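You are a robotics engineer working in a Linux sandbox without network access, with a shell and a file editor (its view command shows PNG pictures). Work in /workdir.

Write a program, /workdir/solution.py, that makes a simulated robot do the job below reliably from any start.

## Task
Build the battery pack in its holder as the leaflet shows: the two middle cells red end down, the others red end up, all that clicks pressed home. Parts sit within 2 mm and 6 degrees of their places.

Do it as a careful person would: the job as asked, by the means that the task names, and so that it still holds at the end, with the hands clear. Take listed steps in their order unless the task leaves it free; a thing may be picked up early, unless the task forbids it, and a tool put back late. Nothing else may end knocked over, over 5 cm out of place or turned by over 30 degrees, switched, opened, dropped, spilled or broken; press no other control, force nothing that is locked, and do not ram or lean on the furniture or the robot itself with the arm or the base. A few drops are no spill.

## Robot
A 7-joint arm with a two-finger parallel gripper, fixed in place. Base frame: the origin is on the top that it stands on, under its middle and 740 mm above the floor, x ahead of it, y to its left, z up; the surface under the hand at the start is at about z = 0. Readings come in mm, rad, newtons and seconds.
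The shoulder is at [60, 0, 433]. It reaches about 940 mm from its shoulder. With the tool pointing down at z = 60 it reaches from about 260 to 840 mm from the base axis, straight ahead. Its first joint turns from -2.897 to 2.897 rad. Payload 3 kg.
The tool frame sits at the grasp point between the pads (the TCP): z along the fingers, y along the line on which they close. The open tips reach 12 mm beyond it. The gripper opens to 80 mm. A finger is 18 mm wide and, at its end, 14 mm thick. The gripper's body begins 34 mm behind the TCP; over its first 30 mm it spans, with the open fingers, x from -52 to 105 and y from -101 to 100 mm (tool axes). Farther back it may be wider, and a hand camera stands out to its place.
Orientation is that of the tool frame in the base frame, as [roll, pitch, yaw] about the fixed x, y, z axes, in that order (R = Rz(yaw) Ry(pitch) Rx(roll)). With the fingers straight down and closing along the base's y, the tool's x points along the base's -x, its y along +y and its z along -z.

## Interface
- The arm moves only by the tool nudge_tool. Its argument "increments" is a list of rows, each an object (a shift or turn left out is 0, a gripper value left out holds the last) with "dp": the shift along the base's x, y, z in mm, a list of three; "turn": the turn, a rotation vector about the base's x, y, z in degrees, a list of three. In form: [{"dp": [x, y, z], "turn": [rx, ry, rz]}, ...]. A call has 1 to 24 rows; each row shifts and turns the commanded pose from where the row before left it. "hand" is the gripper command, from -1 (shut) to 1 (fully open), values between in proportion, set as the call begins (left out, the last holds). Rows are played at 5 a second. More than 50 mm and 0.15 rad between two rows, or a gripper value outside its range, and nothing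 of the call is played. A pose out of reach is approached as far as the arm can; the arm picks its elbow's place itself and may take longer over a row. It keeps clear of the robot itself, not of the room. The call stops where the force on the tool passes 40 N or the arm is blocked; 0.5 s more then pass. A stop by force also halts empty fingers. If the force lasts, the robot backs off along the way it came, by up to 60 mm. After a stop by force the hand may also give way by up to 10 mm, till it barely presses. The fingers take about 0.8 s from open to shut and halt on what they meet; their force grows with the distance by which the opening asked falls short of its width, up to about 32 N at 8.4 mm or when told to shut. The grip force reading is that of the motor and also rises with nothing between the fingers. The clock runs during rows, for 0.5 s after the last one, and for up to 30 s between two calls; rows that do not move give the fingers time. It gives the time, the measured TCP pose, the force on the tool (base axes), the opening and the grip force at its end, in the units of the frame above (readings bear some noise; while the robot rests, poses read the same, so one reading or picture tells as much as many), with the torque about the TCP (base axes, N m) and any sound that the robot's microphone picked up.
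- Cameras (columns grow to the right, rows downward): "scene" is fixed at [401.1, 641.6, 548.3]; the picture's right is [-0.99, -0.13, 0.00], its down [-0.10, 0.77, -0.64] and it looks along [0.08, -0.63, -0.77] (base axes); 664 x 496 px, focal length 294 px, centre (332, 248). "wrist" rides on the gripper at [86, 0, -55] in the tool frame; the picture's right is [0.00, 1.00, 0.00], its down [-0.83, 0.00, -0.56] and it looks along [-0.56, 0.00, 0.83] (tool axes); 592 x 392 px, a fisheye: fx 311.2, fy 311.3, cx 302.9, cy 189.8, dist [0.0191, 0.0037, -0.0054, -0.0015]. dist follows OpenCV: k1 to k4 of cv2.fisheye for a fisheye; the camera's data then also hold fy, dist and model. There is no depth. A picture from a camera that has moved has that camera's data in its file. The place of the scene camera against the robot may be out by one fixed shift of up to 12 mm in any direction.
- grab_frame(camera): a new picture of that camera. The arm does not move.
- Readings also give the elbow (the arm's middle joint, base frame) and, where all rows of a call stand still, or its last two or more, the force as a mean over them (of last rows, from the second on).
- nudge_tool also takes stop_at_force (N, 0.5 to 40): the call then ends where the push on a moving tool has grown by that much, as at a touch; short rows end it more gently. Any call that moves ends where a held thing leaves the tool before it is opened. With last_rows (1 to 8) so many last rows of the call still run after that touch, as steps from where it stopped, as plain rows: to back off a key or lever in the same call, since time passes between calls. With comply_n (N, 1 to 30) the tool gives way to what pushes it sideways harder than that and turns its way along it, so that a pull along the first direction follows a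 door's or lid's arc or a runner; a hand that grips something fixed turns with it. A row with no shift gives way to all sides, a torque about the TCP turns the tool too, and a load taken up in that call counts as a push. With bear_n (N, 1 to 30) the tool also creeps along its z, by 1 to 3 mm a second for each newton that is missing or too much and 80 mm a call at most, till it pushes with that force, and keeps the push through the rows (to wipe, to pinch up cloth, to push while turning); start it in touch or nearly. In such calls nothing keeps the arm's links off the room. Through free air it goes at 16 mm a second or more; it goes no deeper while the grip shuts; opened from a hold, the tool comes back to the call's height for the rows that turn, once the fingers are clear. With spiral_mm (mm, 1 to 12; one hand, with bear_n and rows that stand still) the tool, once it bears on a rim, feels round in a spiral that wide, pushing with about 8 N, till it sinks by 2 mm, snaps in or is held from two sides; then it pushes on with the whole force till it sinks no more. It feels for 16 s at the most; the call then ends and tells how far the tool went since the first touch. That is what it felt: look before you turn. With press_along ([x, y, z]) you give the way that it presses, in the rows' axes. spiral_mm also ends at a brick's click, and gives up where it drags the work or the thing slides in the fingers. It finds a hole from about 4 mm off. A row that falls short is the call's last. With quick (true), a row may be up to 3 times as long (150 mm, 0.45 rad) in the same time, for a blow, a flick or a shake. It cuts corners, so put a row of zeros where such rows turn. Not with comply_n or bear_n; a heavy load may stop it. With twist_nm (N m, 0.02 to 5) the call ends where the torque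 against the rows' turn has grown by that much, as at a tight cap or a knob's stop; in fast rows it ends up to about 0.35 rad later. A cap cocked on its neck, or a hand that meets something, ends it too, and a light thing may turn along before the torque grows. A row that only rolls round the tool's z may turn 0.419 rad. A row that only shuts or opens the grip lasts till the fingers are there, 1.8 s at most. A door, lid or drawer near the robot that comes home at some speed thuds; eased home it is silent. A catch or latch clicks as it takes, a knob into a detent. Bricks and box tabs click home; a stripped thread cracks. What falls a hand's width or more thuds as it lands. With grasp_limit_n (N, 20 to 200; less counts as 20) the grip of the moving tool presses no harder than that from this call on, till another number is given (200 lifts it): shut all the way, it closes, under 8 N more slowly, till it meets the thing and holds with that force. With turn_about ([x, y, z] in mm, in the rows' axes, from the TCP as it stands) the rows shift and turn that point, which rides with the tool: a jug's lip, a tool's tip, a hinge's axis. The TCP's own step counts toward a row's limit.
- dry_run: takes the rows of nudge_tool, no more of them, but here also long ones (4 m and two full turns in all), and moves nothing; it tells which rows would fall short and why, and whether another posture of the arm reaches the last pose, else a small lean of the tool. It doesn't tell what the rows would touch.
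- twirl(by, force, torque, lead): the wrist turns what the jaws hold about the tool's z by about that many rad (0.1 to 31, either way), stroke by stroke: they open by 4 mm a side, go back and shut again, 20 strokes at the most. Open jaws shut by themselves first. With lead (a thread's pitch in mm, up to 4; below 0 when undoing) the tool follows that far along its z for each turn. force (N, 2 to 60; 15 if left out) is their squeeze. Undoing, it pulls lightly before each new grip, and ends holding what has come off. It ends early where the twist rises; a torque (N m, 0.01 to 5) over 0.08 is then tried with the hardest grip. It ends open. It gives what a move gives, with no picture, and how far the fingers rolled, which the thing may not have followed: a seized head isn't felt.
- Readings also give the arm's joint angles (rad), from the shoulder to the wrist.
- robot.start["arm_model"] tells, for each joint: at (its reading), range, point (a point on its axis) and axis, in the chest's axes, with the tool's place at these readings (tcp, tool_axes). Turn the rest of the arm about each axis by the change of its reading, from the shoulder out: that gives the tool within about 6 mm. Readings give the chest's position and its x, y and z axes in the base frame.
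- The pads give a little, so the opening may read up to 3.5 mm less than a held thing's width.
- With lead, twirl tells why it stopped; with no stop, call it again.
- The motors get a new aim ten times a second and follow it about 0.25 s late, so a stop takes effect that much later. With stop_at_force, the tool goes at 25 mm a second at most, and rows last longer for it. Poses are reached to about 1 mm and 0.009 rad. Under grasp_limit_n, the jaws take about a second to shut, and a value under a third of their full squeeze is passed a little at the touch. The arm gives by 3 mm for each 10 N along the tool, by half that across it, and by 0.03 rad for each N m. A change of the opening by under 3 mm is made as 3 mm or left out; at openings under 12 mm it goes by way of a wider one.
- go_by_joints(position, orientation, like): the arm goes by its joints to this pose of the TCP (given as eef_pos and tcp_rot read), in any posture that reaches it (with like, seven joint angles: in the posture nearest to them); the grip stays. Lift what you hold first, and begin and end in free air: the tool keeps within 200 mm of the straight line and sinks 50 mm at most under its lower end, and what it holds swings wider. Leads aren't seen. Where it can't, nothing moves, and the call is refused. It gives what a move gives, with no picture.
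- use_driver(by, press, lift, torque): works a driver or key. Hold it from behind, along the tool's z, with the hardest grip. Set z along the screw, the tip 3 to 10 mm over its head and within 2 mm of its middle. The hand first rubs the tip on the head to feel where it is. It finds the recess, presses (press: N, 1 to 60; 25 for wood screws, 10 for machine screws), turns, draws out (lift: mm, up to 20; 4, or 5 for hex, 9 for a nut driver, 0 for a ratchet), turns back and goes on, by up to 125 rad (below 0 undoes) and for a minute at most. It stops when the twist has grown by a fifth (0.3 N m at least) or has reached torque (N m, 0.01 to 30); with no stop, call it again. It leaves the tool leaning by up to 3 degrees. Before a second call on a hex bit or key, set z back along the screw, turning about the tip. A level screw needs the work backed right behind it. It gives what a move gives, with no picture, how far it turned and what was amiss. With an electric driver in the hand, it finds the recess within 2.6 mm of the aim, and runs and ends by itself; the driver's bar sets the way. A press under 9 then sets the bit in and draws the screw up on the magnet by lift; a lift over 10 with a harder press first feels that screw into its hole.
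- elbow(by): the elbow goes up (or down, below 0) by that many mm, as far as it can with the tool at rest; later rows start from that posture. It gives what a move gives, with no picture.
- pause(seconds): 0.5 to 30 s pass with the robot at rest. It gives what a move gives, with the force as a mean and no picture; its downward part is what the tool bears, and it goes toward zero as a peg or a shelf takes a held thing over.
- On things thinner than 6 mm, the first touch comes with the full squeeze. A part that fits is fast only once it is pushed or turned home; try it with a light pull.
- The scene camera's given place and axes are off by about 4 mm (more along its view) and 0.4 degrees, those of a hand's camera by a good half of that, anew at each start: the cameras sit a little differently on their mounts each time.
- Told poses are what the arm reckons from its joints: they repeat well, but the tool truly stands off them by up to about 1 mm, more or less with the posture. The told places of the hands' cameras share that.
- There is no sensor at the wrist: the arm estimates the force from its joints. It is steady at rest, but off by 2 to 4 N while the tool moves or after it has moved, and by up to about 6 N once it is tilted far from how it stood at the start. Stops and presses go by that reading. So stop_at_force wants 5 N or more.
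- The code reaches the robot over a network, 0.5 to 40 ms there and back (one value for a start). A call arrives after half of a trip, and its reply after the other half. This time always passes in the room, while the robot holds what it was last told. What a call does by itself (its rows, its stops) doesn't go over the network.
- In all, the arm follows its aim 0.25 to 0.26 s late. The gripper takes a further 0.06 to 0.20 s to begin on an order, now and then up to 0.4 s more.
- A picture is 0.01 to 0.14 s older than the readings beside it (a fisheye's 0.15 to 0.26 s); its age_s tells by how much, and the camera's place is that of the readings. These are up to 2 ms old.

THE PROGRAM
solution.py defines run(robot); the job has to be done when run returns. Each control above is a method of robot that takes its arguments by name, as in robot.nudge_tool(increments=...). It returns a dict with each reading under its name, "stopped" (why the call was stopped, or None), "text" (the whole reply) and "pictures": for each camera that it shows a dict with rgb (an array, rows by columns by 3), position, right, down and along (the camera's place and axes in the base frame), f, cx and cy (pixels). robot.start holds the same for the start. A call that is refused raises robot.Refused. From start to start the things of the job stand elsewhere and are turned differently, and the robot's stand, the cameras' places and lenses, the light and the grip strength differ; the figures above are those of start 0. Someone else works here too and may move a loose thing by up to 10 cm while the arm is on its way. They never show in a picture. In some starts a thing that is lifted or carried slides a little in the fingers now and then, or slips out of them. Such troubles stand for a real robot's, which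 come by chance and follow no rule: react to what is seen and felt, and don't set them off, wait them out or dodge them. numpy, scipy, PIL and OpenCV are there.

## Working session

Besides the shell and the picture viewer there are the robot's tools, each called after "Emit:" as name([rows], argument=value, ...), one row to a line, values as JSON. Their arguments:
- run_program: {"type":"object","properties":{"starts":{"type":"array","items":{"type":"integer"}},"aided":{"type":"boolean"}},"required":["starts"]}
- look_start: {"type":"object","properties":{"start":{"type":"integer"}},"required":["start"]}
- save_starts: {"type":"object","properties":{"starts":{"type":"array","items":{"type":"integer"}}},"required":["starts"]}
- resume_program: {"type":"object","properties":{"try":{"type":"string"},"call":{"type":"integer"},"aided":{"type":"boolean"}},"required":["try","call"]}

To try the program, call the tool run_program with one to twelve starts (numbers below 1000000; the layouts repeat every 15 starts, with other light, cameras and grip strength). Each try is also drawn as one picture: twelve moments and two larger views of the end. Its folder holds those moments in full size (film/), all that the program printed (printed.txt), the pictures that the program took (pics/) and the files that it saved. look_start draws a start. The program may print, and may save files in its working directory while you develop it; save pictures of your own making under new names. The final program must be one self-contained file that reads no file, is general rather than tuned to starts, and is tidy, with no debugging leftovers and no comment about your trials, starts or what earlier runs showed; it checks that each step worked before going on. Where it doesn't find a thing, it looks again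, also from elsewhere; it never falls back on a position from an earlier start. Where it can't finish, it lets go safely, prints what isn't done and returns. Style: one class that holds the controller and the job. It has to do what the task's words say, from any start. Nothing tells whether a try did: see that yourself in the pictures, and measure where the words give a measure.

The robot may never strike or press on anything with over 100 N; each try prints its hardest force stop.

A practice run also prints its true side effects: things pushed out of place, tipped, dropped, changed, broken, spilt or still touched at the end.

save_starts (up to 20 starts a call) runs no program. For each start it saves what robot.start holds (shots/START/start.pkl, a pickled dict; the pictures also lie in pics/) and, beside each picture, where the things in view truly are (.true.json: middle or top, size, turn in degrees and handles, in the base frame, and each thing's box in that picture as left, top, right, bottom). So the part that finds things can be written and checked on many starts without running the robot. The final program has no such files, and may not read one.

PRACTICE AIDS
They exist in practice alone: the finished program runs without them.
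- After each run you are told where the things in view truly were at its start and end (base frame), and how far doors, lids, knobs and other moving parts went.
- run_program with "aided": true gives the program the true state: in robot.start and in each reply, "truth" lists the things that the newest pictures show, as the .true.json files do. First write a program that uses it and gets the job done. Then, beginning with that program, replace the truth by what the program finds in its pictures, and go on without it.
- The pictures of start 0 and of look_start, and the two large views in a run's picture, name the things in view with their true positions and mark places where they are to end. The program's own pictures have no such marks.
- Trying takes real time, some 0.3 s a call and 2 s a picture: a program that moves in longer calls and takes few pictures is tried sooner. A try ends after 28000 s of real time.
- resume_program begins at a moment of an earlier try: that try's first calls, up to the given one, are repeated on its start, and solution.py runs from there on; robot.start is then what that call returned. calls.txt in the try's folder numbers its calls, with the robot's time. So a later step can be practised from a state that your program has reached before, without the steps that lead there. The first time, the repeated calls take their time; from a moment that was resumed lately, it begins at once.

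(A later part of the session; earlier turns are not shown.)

Emit:
run_program(starts=[0,1,5,13], aided=true)

```text
start 0: the program ran to its end; ended at 1099 s after 786 calls; force stops 3, the hardest at 40 N; side effects: none; picture: runs/019_start0/film.png
truly, at the start (base frame, mm): pack foot middle [352.0, 338.0, 6.0], turned -97.0 degrees; lower cell spacer middle [408.0, 38.0, 10.0], turned 15.0 degrees; lithium cell middle [862.0, 174.0, 33.0], turned -168.0 degrees; lithium cell middle [786.0, -3.0, 33.0], turned 28.0 degrees; lithium cell middle [777.0, 173.0, 37.0], turned 146.0 degrees; lithium cell middle [615.0, 64.0, 33.0], turned 169.0 degrees; lithium cell middle [432.0, 339.0, 33.0], turned 39.0 degrees; lithium cell middle [747.0, 43.0, 33.0], turned -130.0 degrees; upper cell spacer middle [131.0, 317.0, 7.0], turned -93.0 degrees; wide bus plate middle [573.0, 369.0, 8.0], turned -78.0 degrees; narrow bus plate middle [488.0, 106.0, 8.0], turned 104.0 degrees; insulating plate middle [814.0, 277.0, 18.0], turned 174.0 degrees; protection board middle [473.0, 197.0, 14.0], turned 32.0 degrees; red fuse middle [566.0, 278.0, 3.0], turned 165.0 degrees; charge indicator middle [704.0, 35.0, 7.0], turned -36.0 degrees; pack sleeve middle [225.0, 161.0, 28.0], turned 151.0 degrees
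truly, at the end (base frame, mm): pack foot middle [331.0, 355.0, 6.0], turned -37.0 degrees; lithium cell middle [862.0, 174.0, 33.0], turned -168.0 degrees; lithium cell middle [786.0, -3.0, 33.0], turned 28.0 degrees; lithium cell middle [777.0, 173.0, 37.0], turned 146.0 degrees; lithium cell middle [615.0, 64.0, 33.0], turned 169.0 degrees; lithium cell middle [432.0, 339.0, 33.0], turned 39.0 degrees; lithium cell middle [747.0, 43.0, 33.0], turned -130.0 degrees; upper cell spacer middle [131.0, 317.0, 7.0], turned -93.0 degrees; wide bus plate middle [573.0, 369.0, 8.0], turned -78.0 degrees; narrow bus plate middle [488.0, 106.0, 8.0], turned 104.0 degrees; insulating plate middle [814.0, 277.0, 18.0], turned 174.0 degrees; protection board middle [232.0, 355.0, 5.0], turned -26.0 degrees; red fuse middle [566.0, 278.0, 3.0], turned 165.0 degrees; charge indicator middle [704.0, 35.0, 7.0], turned -36.0 degrees; pack sleeve middle [225.0, 161.0, 28.0], turned 151.0 degrees; pack lid middle [363.0, 150.0, 16.0], turned -134.0 degrees
.  0. -1.] 
  pick@634 w 55.2 off [-0.5 -0.   1.7] [-0.1  0.1 -0.1] 
    hold@646 still 0.41 [1.1 0.  0.7] [-0.1 -0.2  0.4] | slid 0.87 [ 1.1  2.3 -4.1] [-0.1  0.1  0.4] | true [-0.7  0.5 -3.7] SLID
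  locate@650 foot c=[331.1 355.1   1.8] up=[ 0.01  0.07 -1.  ] yaw 142.8 truth d=[ 0.1  0.1 -4.2] yaw -37.0 tilt 0 
  plan_shift@658 w 56 gap 6 tcp(part) [ 0.   0.  -6.8] tilt 4 cam +1 -> [331. 358.   7.] up [ 0.  0. -1.] 
  pick@658 w 55.2 off [-0.3 -0.   1.8] [-0. -0. -0.] 
    hold@670 still 0.50 [-0.4  0.3 -0.3] [ 0.2 -0.  -0.2] | slid 0.85 [ 1.6  2.1 -4. ] [ 2.7 -0.7 -0.5] | true [ 0.1 -0.2 -3.5] SLID
  locate@674 foot c=[332.1 356.4   1.7] up=[-0. -0. -1.] yaw -37.5 truth d=[ 0.1  0.4 -4.3] yaw -37.0 tilt 0 
  plan_shift@682 w 56 gap 6 tcp(part) [ 0.   0.  -3.3] tilt 0 cam +0 -> [331. 358.   7.] up [ 0.  0. -1.] 
  pick@682 w 55.2 off [0.  0.  1.9] [ 0.   0.  -0.2] 
    hold@694 still 0.38 [0.6 0.  0.4] [ 0.  -0.1  0. ] | slid 0.85 [ 1.4  2.3 -4.4] [-0.1  0.1  0. ] | true [-0.7 -0.1 -3.8] SLID
  locate@698 foot c=[331.9 356.5   1.5] up=[-0. -0. -1.] yaw -37.5 truth d=[-0.1  0.5 -4.5] yaw -37.0 tilt 0 
  plan_shift@706 w 56 gap 6 tcp(part) [ 0.   0.  -3.3] tilt 0 cam +0 -> [331. 358.   7.] up [ 0.  0. -1.] 
  pick@706 w 55.4 off [0.3 0.  1.4] [ 0.  -0.1  0.1] 
    hold@718 still 0.41 [ 0.3 -0.1  0.2] [-0.4  0.1  0.5] | slid 0.85 [ 0.8  2.2 -5.1] [-1.  -0.7  0. ] | true [-1.3 -0.2 -4.8] SLID
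  !! do the foot is not in its place
  survey@722 missing ['board'] [67s]
=== do 0 foot call 748 t 1016
  locate@748 foot c=[330.3 354.4   1.2] up=[-0. -0. -1.] yaw -37.0 truth d=[-0.7 -0.6 -4.8] yaw -37.0 tilt 0 
  plan_shift@756 w 56 gap 6 tcp(part) [ 0.   0.  -3.3] tilt 0 cam -0 -> [331. 358.   7.] up [ 0.  0. -1.] 
  !! pick the fingers met something on the way to the foot
  !! do the fingers met something on the way to the foot
=== do 0 foot call 766 t 1072
  locate@766 foot c=[328.3 355.5   3.8] up=[ 0.11 -0.02 -0.99] yaw -37.1 truth d=[-2.7  0.5 -2.2] yaw -37.0 tilt 0 
  plan_shift@773 w 56 gap 6 tcp(part) [ 6.7 -0.  -3.2] tilt 31 cam -31 -> [296. 355.  33.] up [ 1. -0.  0.] 
  !! pick the fingers met something on the way to the foot
  !! do the fingers met something on the way to the foot
Stopped, as the fingers met something on the way to the foot. Not done: foot, lower spacer, cell, cell, cell, cell, cell, cell, upper spacer, wide bus plate, narrow bus plate, insulating plate, board, fuse, indicator, sleeve, lid, cap.
END calls 786 real 1004 wait 624 sim 1098

start 1: the program ran to its end; ended at 1887 s after 1186 calls; force stops 0; side effects: none; picture: runs/019_start1/film.png
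truly, at the start (base frame, mm): pack foot middle [628.0, -116.0, 6.0], turned 77.0 degrees; lower cell spacer middle [725.0, 196.0, 10.0], turned 10.0 degrees; lithium cell middle [236.0, 83.0, 37.0], turned 47.0 degrees; lithium cell middle [271.0, 254.0, 33.0], turned 156.0 degrees; lithium cell middle [282.0, 97.0, 37.0], turned -17.0 degrees; lithium cell middle [267.0, 146.0, 37.0], turned -7.0 degrees; lithium cell middle [423.0, -80.0, 33.0], turned -41.0 degrees; lithium cell middle [467.0, 173.0, 33.0], turned 16.0 degrees; upper cell spacer middle [877.0, 122.0, 7.0], turned -14.0 degrees; wide bus plate middle [512.0, -116.0, 8.0], turned -157.0 degrees; narrow bus plate middle [797.0, -28.0, 8.0], turned -49.0 degrees; insulating plate middle [225.0, -3.0, 18.0], turned -1.0 degrees; protection board middle [468.0, 59.0, 21.0], turned 170.0 degrees; red fuse middle [587.0, -13.0, 3.0], turned -18.0 degrees; charge indicator middle [393.0, 267.0, 7.0], turned 112.0 degrees; pack sleeve middle [567.0, 174.0, 28.0], turned -39.0 degrees
truly, at the end (base frame, mm): pack foot middle [500.0, 55.0, 16.0], turned 0.0 degrees; lower cell spacer middle [500.0, 55.0, 26.0], turned 0.0 degrees; lithium cell middle [522.0, 68.0, 48.0], turned -146.0 degrees; lithium cell middle [478.0, 43.0, 48.0], turned 125.0 degrees; lithium cell middle [522.0, 43.0, 48.0], turned -102.0 degrees; lithium cell middle [478.0, 68.0, 48.0], turned 110.0 degrees; lithium cell middle [500.0, 68.0, 48.0], turned -158.0 degrees; lithium cell middle [500.0, 43.0, 48.0], turned 11.0 degrees; upper cell spacer middle [500.0, 56.0, 79.0], turned 180.0 degrees; wide bus plate middle [510.0, -118.0, 8.0], turned -153.0 degrees; narrow bus plate middle [797.0, -28.0, 8.0], turned -49.0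 degrees; insulating plate middle [225.0, -3.0, 18.0], turned -1.0 degrees; protection board middle [700.0, -24.0, 5.0], turned -3.0 degrees; red fuse middle [587.0, -13.0, 3.0], turned -18.0 degrees; charge indicator middle [393.0, 267.0, 7.0], turned 112.0 degrees; pack sleeve middle [567.0, 174.0, 28.0], turned -39.0 degrees
0.6] 
    base [ 1.2  1.4 -0.1] -0.4
    hold@1116 still 0.88 [-0.2  0.1 -0.2] [0.2 0.2 0.4] | slid 0.89 [-0.   0.  -0.3] [0.2 0.6 0.5] | true [ 0.3 -0.1 -0.6] 
    base [1.3 1.1 0.2] -0.1
    sunk@1118 [ 1.4 -0.2  2.8] F [-0.3  0.3 -0.5]
    spiral@1119 [0.5 1.7 2.5] F [-1.6 -2.1  8.2]
  !! insert the wide bus plate would not go in
  !! do the wide bus plate would not go in
    hold@1124 still 0.90 [ 0.2 -0.1 -0. ] [ 0.4  0.  -0. ] | slid 0.88 [ 0.8 -0.2 -0.6] [0.1 0.1 0.1] | true [ 1.6 -1.  -1. ] 
=== do 9 wide bus plate call 1129 t 1776
  locate@1129 wide bus plate c=[ 509.  -117.     7.7] up=[-0.  0.  1.] yaw 26.0 truth d=[-1.  -0.  -0.3] yaw -154.0 tilt 0 
  plan_insertion@1135 w 8 gap 6 tcp(part) [-0.  0. 17.] tilt 0 cam +0 -> [488.  55.  82.] up [-0. -0.  1.] 
  pick@1135 w 6.8 off [ 0.7 -0.   0.6] [-0.   0.1 -0. ] 
    hold@1148 still 0.88 [-0.3  0.1 -0.2] [-0.1 -0.2  0.4] | slid 0.88 [-0.5  0.2  0.1] [ 0.1 -1.   0.5] | true [ 0.2  0.1 -0.8] 
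    base [ 0.5  1.3 -0.1] -0.7
    hold@1151 still 0.90 [-0.2  0.2 -0.1] [ 0.1  0.1 -0. ] | slid 0.89 [-0.4  0.2  0.1] [0.3 0.  0.1] | true [-0.3  0.3 -0.4] 
    base [0.7 1.3 0.1] -0.7
    sunk@1153 [1.3 0.  3.1] F [-0.6 -0.3  0.9]
    spiral@1154 [ 2.9 -0.7  2.7] F [-2.9  2.1  9.2]
    hold@1158 still 0.89 [-0.2 -0.  -0.1] [ 0.3  0.1 -0.6] | slid 0.88 [ 0.  -0.1 -0.3] [ 0.1  0.6 -0.7] | true [-0.3 -0.5 -0.9] 
    base [ 1.   0.8 -0.1] 0.5
    hold@1161 still 0.91 [-0.  0.  0.] [ 0.1 -0.1 -0.3] | slid 0.90 [-0.2  0.1  0.2] [ 0.1 -0.6 -0.4] | true [ 0.5 -0.3 -1. ] 
    base [0.9 0.9 0. ] 0.6
    sunk@1163 [ 1.  -0.2  2.7] F [ 0.3 -0.4  0.8]
    spiral@1164 [ 2.3 -0.4  2.7] F [ 0.6 -0.6  4.8]
    hold@1168 still 0.90 [-0.1  0.  -0.2] [ 0.2  0.1 -0.5] | slid 0.89 [ 0.2 -0.1 -0.5] [ 0.   0.6 -0.6] | true [ 0.8 -0.3 -1.1] 
    base [ 0.   0.3 -0.2] -0.2
    hold@1171 still 0.89 [ 0.   0.1 -0. ] [ 0.1 -0.1 -0.3] | slid 0.89 [ 0.2  0.  -0.2] [-0.1 -0.1 -0.3] | true [ 0.7 -0.8 -0.9] 
    base [0.  0.5 0.1] -0.1
    sunk@1173 [1.3 0.4 2.7] F [ 0.9 -0.2  1.2]
    spiral@1174 [ 2.9 -1.6  2.6] F [-1.3  2.3  7.7]
  !! insert the wide bus plate would not go in
  !! do the wide bus plate would not go in
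    hold@1179 still 0.91 [-0.2 -0.1 -0.2] [ 0.  -0.5 -0.1] | slid 0.91 [-0.3 -0.1 -0.2] [ 0.  -1.1 -0.1] | true [ 0.8 -0.4 -1. ] 
Stopped, as the wide bus plate would not go in. Not done: wide bus plate, narrow bus plate, insulating plate, board, fuse, indicator, sleeve, lid, cap.
END calls 1186 real 2241 wait 1898 sim 1887

start 5: the program ran to its end; ended at 332 s after 185 calls; force stops 0; side effects: none; picture: runs/019_start5/film.png
truly, at the start (base frame, mm): pack foot middle [680.0, -171.0, 6.0], turned 169.0 degrees; lower cell spacer middle [413.0, -155.0, 10.0], turned -54.0 degrees; lithium cell middle [761.0, -466.0, 33.0], turned -99.0 degrees; lithium cell middle [499.0, -453.0, 33.0], turned -106.0 degrees; lithium cell middle [647.0, -313.0, 33.0], turned 130.0 degrees; lithium cell middle [549.0, -530.0, 33.0], turned -129.0 degrees; lithium cell middle [581.0, -196.0, 33.0], turned 107.0 degrees; lithium cell middle [383.0, -267.0, 33.0], turned -73.0 degrees; upper cell spacer middle [283.0, 95.0, 7.0], turned 139.0 degrees; wide bus plate middle [231.0, -140.0, 8.0], turned -46.0 degrees; narrow bus plate middle [539.0, -88.0, 8.0], turned 18.0 degrees; insulating plate middle [815.0, -352.0, 18.0], turned 135.0 degrees; protection board middle [464.0, -357.0, 5.0], turned 16.0 degrees; red fuse middle [468.0, -226.0, 13.0], turned 113.0 degrees; charge indicator middle [658.0, -553.0, 7.0], turned 179.0 degrees; pack sleeve middle [272.0, -58.0, 28.0], turned 155.0 degrees
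truly, at the end (base frame, mm): pack foot middle [680.0, -171.0, 6.0], turned 169.0 degrees; lower cell spacer middle [413.0, -155.0, 10.0], turned -54.0 degrees; lithium cell middle [761.0, -466.0, 33.0], turned -99.0 degrees; lithium cell middle [499.0, -453.0, 33.0], turned -106.0 degrees; lithium cell middle [647.0, -313.0, 33.0], turned 130.0 degrees; lithium cell middle [549.0, -530.0, 33.0], turned -129.0 degrees; lithium cell middle [581.0, -196.0, 33.0], turned 107.0 degrees; lithium cell middle [383.0, -267.0, 33.0], turned -73.0 degrees; upper cell spacer middle [283.0, 95.0, 7.0], turned 139.0 degrees; wide bus plate middle [231.0, -140.0, 8.0], turned -46.0 degrees; narrow bus plate middle [539.0, -88.0, 8.0], turned 18.0 degrees; insulating plate middle [815.0, -352.0, 18.0], turned 135.0 degrees; protection board middle [464.0, -357.0, 5.0], turned 16.0 degrees; red fuse middle [468.0, -226.0, 13.0], turned 113.0 degrees; charge indicator middle [658.0, -553.0, 7.0], turned 179.0 degrees; pack sleeve middle [272.0, -58.0, 28.0], turned 155.0 degrees
  find_holder@0 holder c=[ 525.8 -252.7   11.5] up=[-0. -0.  1.] yaw 135.0 mount [ 0.9 -0.5 -0.9] [-0.2  0.2 -0.1] leaflet [ 39. 245.  -1.] [7s]
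  survey@36 missing [] [79s]
  locate@65 fuse c=[ 467.2 -226.2   12.5] up=[ 1. -0.  0.] yaw 124.4 truth d=[-0.8 -0.2 -0.5] yaw 113.0 tilt 90 
  locate@73 fuse c=[ 467.2 -226.2   12.8] up=[ 1. -0.  0.] yaw 111.5 truth d=[-0.8 -0.2 -0.2] yaw 113.0 tilt 90 
  locate@80 fuse c=[ 466.9 -226.2   12.8] up=[ 1. -0.  0.] yaw 111.1 truth d=[-1.1 -0.2 -0.2] yaw 113.0 tilt 90 
  survey@88 missing ['board'] [127s]
  locate@117 fuse c=[ 466.8 -226.3   12.7] up=[ 1. -0.  0.] yaw 114.3 truth d=[-1.2 -0.3 -0.3] yaw 113.0 tilt 90 
  locate@125 fuse c=[ 467.  -226.2   12.6] up=[ 1. -0.  0.] yaw 120.9 truth d=[-1.  -0.2 -0.4] yaw 113.0 tilt 90 
  locate@132 fuse c=[ 467.  -226.3   12.4] up=[ 1. -0.  0.] yaw 119.5 truth d=[-1.  -0.3 -0.6] yaw 113.0 tilt 90 
  survey@139 missing ['board'] [136s]
  locate@168 fuse c=[ 466.9 -226.3   12.4] up=[ 1. -0.  0.] yaw 109.6 truth d=[-1.1 -0.3 -0.6] yaw 113.0 tilt 90 
  locate@176 fuse c=[ 466.8 -226.3   12.9] up=[ 1. -0.  0.] yaw 105.2 truth d=[-1.2 -0.3 -0.1] yaw 113.0 tilt 90 
Stopped, as no way was found to take the fuse. Not done: foot, lower spacer, cell, cell, cell, cell, cell, cell, upper spacer, wide bus plate, narrow bus plate, insulating plate, board, fuse, indicator, sleeve, lid, cap.
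END calls 185 real 552 wait 169 sim 332

start 13: the program ran to its end; ended at 423 s after 266 calls; force stops 0; side effects: none; picture: runs/019_start13/film.png
truly, at the start (base frame, mm): pack foot middle [651.0, -582.0, 6.0], turned -151.0 degrees; lower cell spacer middle [546.0, -628.0, 10.0], turned -138.0 degrees; lithium cell middle [270.0, -122.0, 33.0], turned 81.0 degrees; lithium cell middle [335.0, 72.0, 33.0], turned 30.0 degrees; lithium cell middle [318.0, -114.0, 37.0], turned -79.0 degrees; lithium cell middle [381.0, -23.0, 33.0], turned -35.0 degrees; lithium cell middle [349.0, -439.0, 33.0], turned -127.0 degrees; lithium cell middle [491.0, -228.0, 33.0], turned -3.0 degrees; upper cell spacer middle [474.0, -424.0, 7.0], turned -122.0 degrees; wide bus plate middle [401.0, -386.0, 8.0], turned -95.0 degrees; narrow bus plate middle [711.0, -301.0, 8.0], turned 4.0 degrees; insulating plate middle [216.0, -172.0, 18.0], turned -58.0 degrees; protection board middle [517.0, -298.0, 10.0], turned 67.0 degrees; red fuse middle [333.0, -284.0, 6.0], turned 5.0 degrees; charge indicator middle [475.0, -117.0, 7.0], turned 147.0 degrees; pack sleeve middle [659.0, -429.0, 28.0], turned 152.0 degrees
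truly, at the end (base frame, mm): pack foot middle [651.0, -582.0, 6.0], turned -151.0 degrees; lower cell spacer middle [546.0, -628.0, 10.0], turned -138.0 degrees; lithium cell middle [270.0, -122.0, 33.0], turned 81.0 degrees; lithium cell middle [335.0, 72.0, 33.0], turned 30.0 degrees; lithium cell middle [318.0, -114.0, 37.0], turned -79.0 degrees; lithium cell middle [381.0, -23.0, 33.0], turned -35.0 degrees; lithium cell middle [349.0, -439.0, 33.0], turned -127.0 degrees; lithium cell middle [491.0, -228.0, 33.0], turned -3.0 degrees; upper cell spacer middle [474.0, -424.0, 7.0], turned -122.0 degrees; wide bus plate middle [401.0, -386.0, 8.0], turned -95.0 degrees; narrow bus plate middle [711.0, -301.0, 8.0], turned 4.0 degrees; insulating plate middle [216.0, -172.0, 18.0], turned -58.0 degrees; protection board middle [299.0, -379.0, 5.0], turned -98.0 degrees; red fuse middle [458.0, -533.0, 3.0], turned 36.0 degrees; charge indicator middle [475.0, -117.0, 7.0], turned 147.0 degrees; pack sleeve middle [659.0, -429.0, 28.0], turned 152.0 degrees
 [13.1 -0.  12.2] tilt 0 cam -0 -> [ 464. -529.    6.] up [ 1. -0.  0.] 
  !! pick the fingers missed the fuse
  locate@107 board c=[ 517.4 -298.6   11.7] up=[0.   0.23 0.97] yaw 66.9 truth d=[ 0.4 -0.6  1.7] yaw 67.0 tilt 15 
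  plan_shift@113 w 8 gap 6 tcp(part) [-24.4   0.   15. ] tilt 13 cam +13 -> [ 301. -380.    4.] up [0. 0. 1.] 
  pick@113 w 7.2 off [-0.4  0.  -0.5] [ 0.   0.1 -0.1] 
    hold@127 still 0.63 [-0.8  0.8 -0.6] [-0.2 -0.1 -0.1] | slid 0.74 [ 1.4 -0.2 -2.4] [-0.   0.7 -0.1] | true [-0.8 -0.6  0.8] SLID
=== do 0 foot call 131 t 193
  locate@131 foot c=[ 650.7 -582.1    8.8] up=[0. 0. 1.] yaw 29.1 truth d=[-0.3 -0.1  2.8] yaw -151.0 tilt 0 
  !! do no way was found to take the foot
=== do 0 foot call 145 t 210
  locate@145 foot c=[ 651.5 -581.7    8.7] up=[ 0. -0.  1.] yaw -150.8 truth d=[0.5 0.3 2.7] yaw -151.0 tilt 0 
  !! do no way was found to take the foot
=== do 0 foot call 152 t 218
  locate@152 foot c=[ 651.4 -581.6    8.7] up=[-0. -0.  1.] yaw -150.9 truth d=[0.4 0.4 2.7] yaw -151.0 tilt 0 
  !! do no way was found to take the foot
  survey@159 missing ['board'] [134s]
=== do 0 foot call 186 t 258
  locate@186 foot c=[  18.7 -101.4    9.8] up=[-0.38  0.   -0.92] yaw 80.3 truth d=[-632.3  480.6    3.8] yaw -151.0 tilt 0 [6s]
  !! do no way was found to take the foot
=== do 0 foot call 194 t 301
  search@200 foot c=[-47.7 -98.9  33.1] up=[ 0. -1.  0.] yaw -27.8 truth d=[-698.7  483.1   27.1] yaw -151.0 tilt 0 [4s]
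  locate@194 foot c=[ -47.  -100.6   34. ] up=[ 0. -1.  0.] yaw -20.6 truth d=[-698.   481.4   28. ] yaw -151.0 tilt 0 [14s]
  !! do no way was found to take the foot
=== do 0 foot call 213 t 327
  locate@213 foot c=[-54.7 -92.8  31.8] up=[ 0. -1.  0.] yaw -32.3 truth d=[-705.7  489.2   25.8] yaw -151.0 tilt 0 
  !! do no way was found to take the foot
  survey@220 missing ['board'] [120s]
=== do 0 foot call 249 t 368
  locate@249 foot c=[  -6.4 -112.4   34. ] up=[ 0. -1. -0.] yaw -11.0 truth d=[-657.4  469.6   28. ] yaw -151.0 tilt 0 [5s]
  !! do no way was found to take the foot
=== do 0 foot call 257 t 412
  locate@257 foot c=[  -6.  -107.8   31.8] up=[-0. -1. -0.] yaw 8.6 truth d=[-657.   474.2   25.8] yaw -151.0 tilt 0 
  !! do no way was found to take the foot
Stopped, as no way was found to take the foot. Not done: foot, lower spacer, cell, cell, cell, cell, cell, cell, upper spacer, wide bus plate, narrow bus plate, insulating plate, board, fuse, indicator, sleeve, lid, cap.
END calls 266 real 621 wait 223 sim 423
```

```bash
cd /workdir && cut -c1-230 runs/019_start0/printed.txt | head -75
```

```text
  find_holder@0 holder c=[551.2 198.1   4.4] up=[-0.  0.  1.] yaw -180.0 mount [-0.6 -2.8 -2.5] [-0.4 -0.2 -0.3] leaflet [ 71. 256.  -4.] [7s]
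  survey@37 missing [] [75s]
  locate@63 board c=[471.  198.1  11.2] up=[ 0.29 -0.1   0.95] yaw 32.5 truth d=[-2.   1.1 -2.8] yaw 32.0 tilt 15 
  plan_shift@71 w 16 gap 6 tcp(part) [ 4.2  0.  16.7] tilt 11 cam -9 -> [231. 358.  -4.] up [-0.  0.  1.] 
  pick@71 w 14.7 off [ 0.2 -0.  -0.1] [-0.1  0.1 -0. ] 
    hold@85 still 0.32 [0.  0.5 0. ] [ 0.1  0.1 -0.2] | slid 0.75 [ 1.5  2.  -3. ] [ 0.5  5.  -1.5] | true [-0.5  0.2 -1.8] SLID
=== do 0 foot call 89 t 136
  locate@89 foot c=[353.9 339.5   2.4] up=[-0. -0.  1.] yaw 82.7 truth d=[ 1.9  1.5 -3.6] yaw -97.0 tilt 0 
  plan_insertion@98 w 74 gap 6 tcp(part) [ 0.   0.  20.3] tilt 0 cam -0 -> [551. 198.   6.] up [ 0. -0.  1.] 
  pick@98 w 73.3 off [-0.1 -0.1  0.6] [-0.2 -0.   0.2] 
    hold@112 still 0.44 [-1.   0.2 -0.7] [ 0.3  0.1 -0.2] | slid 0.83 [ 2.1  2.2 -4.4] [-0.  -0.4 -0.4] | true [ 0.9 -0.5 -4.2] SLID
    base [1.8 2.6 0.1] -0.0
    hold@115 still 0.76 [0.1 0.  0. ] [ 0.1  0.1 -0. ] | slid 0.76 [ 0.4  0.  -0.2] [0.1 0.4 0. ] | true [-2.  -2.1  0.3] 
    base [ 2.5 -1.1  0.1] -0.2
    sunk@117 [-1.1  0.8 10.9] F [ 1.3 -0.2  0.5]
      118 nudge_tool {'bear_n': 10, 'spiral_mm': 3, 'press_along': [0, 0, -1]} [550.  195.1  29.6] F [-0.4  0.9  1.8] w 73.3 stopped in row 3: the force on the tool  
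    spiral@118 [-3.6  1.9  7.1] F [-0.4  0.9  1.8]
    hold@122 still 0.79 [-0.1 -0.  -0.1] [-0.  -0.1  0.1] | slid 0.78 [-0.1  0.  -0. ] [ 0.  -0.3  0.1] | true [-2.  -2.2  0.4] 
    base [1.8 2.4 0.1] -0.0
    hold@125 still 0.76 [0.1 0.  0. ] [ 0.1  0.  -0. ] | slid 0.75 [ 0.5  0.  -0.3] [0.  0.3 0.1] | true [-1.7 -1.9  0.5] 
    base [2.4 2.5 0.2] -0.1
    sunk@127 [-1.5 -0.2 10.2] F [ 2.9 -0.4  2. ]
      128 nudge_tool {'bear_n': 10, 'spiral_mm': 3, 'press_along': [0, 0, -1]} [549.8 195.1  29.4] F [ 1.4 -1.2  1.2] w 73.3 stopped in row 3: it sank and bears agai 
    spiral@128 [-3.2 -1.7  6.8] F [ 1.4 -1.2  1.2]
    hold@132 still 0.80 [-0.1 -0.  -0. ] [-0.  -0.1  0.1] | slid 0.80 [-0.2 -0.   0. ] [-0.  -0.1  0.2] | true [-1.9 -2.7  0.4] 
    base [1.9 2.5 0. ] -0.1
    hold@135 still 0.76 [0.1 0.  0. ] [ 0.1 -0.  -0. ] | slid 0.75 [ 0.3  0.  -0.1] [0.1 0.1 0. ] | true [-2.2 -1.9  0.7] 
    base [ 2.3 -1.2  0.1] -0.2
    sunk@137 [-0.5 -0.  11.7] F [ 0.  -0.5  1.7]
      138 nudge_tool {'bear_n': 10, 'spiral_mm': 3, 'press_along': [0, 0, -1]} [549.7 194.7  29.3] F [ 0.2 -0.6 -1.6] w 73.3 stopped in row 3: it sank and bears agai 
    spiral@138 [-3.1  2.3  6.9] F [ 0.2 -0.6 -1.6]
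  !! insert the foot would not go in
  !! do the foot would not go in
    hold@144 still 0.87 [-0.1 -0.  -0.1] [ 0.1 -0.1  0.1] | slid 0.87 [ 0.1 -0.  -0.1] [-0.1  0.8  0.1] | true [-1.6 -2.2  1. ] 
=== do 0 foot call 149 t 222
  locate@149 foot c=[352.6 337.6   1.6] up=[-0.  0.  1.] yaw -97.0 truth d=[-0.4 -0.4 -4.4] yaw -97.0 tilt 0 
  plan_insertion@156 w 74 gap 6 tcp(part) [-0.  -0.  20.3] tilt 0 cam -0 -> [551. 198.   6.] up [-0.  0.  1.] 
  pick@156 w 73.3 off [-0.1  0.   0. ] [ 0.  -0.2  0. ] 
    hold@170 still 0.47 [-0.9  0.4 -0.6] [0.2 0.1 0. ] | slid 0.83 [ 2.2  2.2 -4.2] [-0.1 -0.3  0.1] | true [ 0.7  0.1 -3.7] SLID
    base [1.9 2.5 0.1] -0.1
    hold@173 still 0.76 [ 0.1 -0.   0. ] [ 0.1 -0.1 -0. ] | slid 0.75 [ 0.5  0.  -0.3] [0.1 0.  0. ] | true [-1.6 -2.1  0.7] 
    base [2.5 2.6 0.1] -0.1
    sunk@175 [-2.5 -1.   9.7] F [3.3 1.3 3. ]
      176 nudge_tool {'bear_n': 10, 'spiral_mm': 3, 'press_along': [0, 0, -1]} [549.7 194.4  29.4] F [ 1.  -0.3  0.7] w 73.3 stopped in row 3: the force on the tool  
    spiral@176 [-3.3 -1.1  7.2] F [ 1.  -0.3  0.7]
    hold@180 still 0.80 [-0.  0. -0.] [ 0.  -0.1  0. ] | slid 0.80 [-0.   0.  -0.1] [ 0.  -0.2  0. ] | true [-2.  -2.7  0.1] 
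    base [1.8 2.5 0.1] -0.1
    hold@183 still 0.75 [0.1 0.  0. ] [ 0. -0. -0.] | slid 0.74 [ 0.4  0.  -0.3] [ 0.   0.1 -0. ] | true [-2.1 -2.2  0.3] 
    base [2.3 2.5 0.1] -0.1
    sunk@185 [-0.1 -0.7 11.4] F [ 0.2 -0.1  2.2]
      186 nudge_tool {'bear_n': 10, 'spiral_mm': 3, 'press_along': [0, 0, -1]} [549.4 194.9  30.1] F [ 0.7 -0.6  2.1] w 73.3 stopped in row 3: it sank and bears agai 
    spiral@186 [-2.8 -1.5  8. ] F [ 0.7 -0.6  2.1]
    hold@190 still 0.79 [-0.   0.  -0.1] [-0.  -0.1 -0. ] | slid 0.78 [ 0.   0.  -0.1] [-0.  -0.2 -0.1] | true [-2.3 -2.6  0.4] 
    base [1.9 2.6 0.1] -0.0
    hold@193 still 0.75 [ 0.1 -0.   0. ] [ 0.  -0.  -0.1] | slid 0.73 [ 0.5  0.  -0.3] [ 0.   0.2 -0. ] | true [-1.7 -2.3  0.7] 
    base [2.2 2.6 0.2] 0.0
    sunk@195 [-1.5 -0.  10.2] F [ 2.4 -0.9  1.9]
      196 nudge_tool {'bear_n': 10, 'spiral_mm': 3, 'press_along': [0, 0, -1]} [549.6 194.5  29.5] F [0.9 1.  0.2] w 73.3 stopped in row 3: the force on the tool  
    spiral@196 [-2.9 -1.3  7.4] F [0.9 1.  0.2]
  !! insert the foot would not go in
  !! do the foot would not go in
    hold@202 still 0.86 [-0.1 -0.  -0.1] [ 0.1 -0.1 -0. ] | slid 0.86 [ 0.  -0.  -0.2] [ 0.2 -0.1  0. ] | true [-1.9 -2.   0.6] 
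=== do 0 foot call 207 t 297
  locate@207 foot c=[355.2 337.    1.5] up=[ 0. -0.  1.] yaw 83.9 truth d=[ 0.2  0.  -4.5] yaw -97.0 tilt 0 
  plan_insertion@214 w 74 gap 6 tcp(part) [ 0.   0.  20.3] tilt 0 cam -0 -> [551. 198.   6.] up [ 0. -0.  1.] 
  pick@214 w 73.3 off [-0.2 -0.   0.1] [-0.  -0.2  0. ] 
    hold@228 still 0.44 [-0.6  0.4 -0.4] [0.1 0.1 0.2] | slid 0.82 [ 2.6  2.2 -4.1] [-0.1 -0.2  0.3] | true [ 0.9 -0.4 -3.4] SLID
    base [2.  2.7 0.1] -0.1
    hold@231 still 0.75 [0.1 0.  0. ] [ 0.1  0.  -0. ] | slid 0.75 [ 0.4  0.  -0.2] [0.1 0.2 0. ] | true [-1.1 -2.3  0.6] 
    base [ 2.4 -1.2  0. ] -0.1
    sunk@233 [ 0.  -0.4 11.4] F [-0.1 -0.9  1.3]
      234 nudge_tool {'bear_n': 10, 'spiral_mm': 3, 'press_along': [0, 0, -1]} [549.5 194.6  29.5] F [1.  0.9 0.2] w 73.3 stopped in row 3: it sank and bears agai 
    spiral@234 [-3.   2.1  7.2] F [1.  0.9 0.2]
    hold@238 still 0.80 [-0.1 -0.  -0.1] [-0.   0.1  0.1] | slid 0.80 [-0.  -0.  -0.1] [0.  0.2 0.1] | true [-1.7 -1.8  0.4] 
    base [1.7 2.4 0.2] -0.1
```

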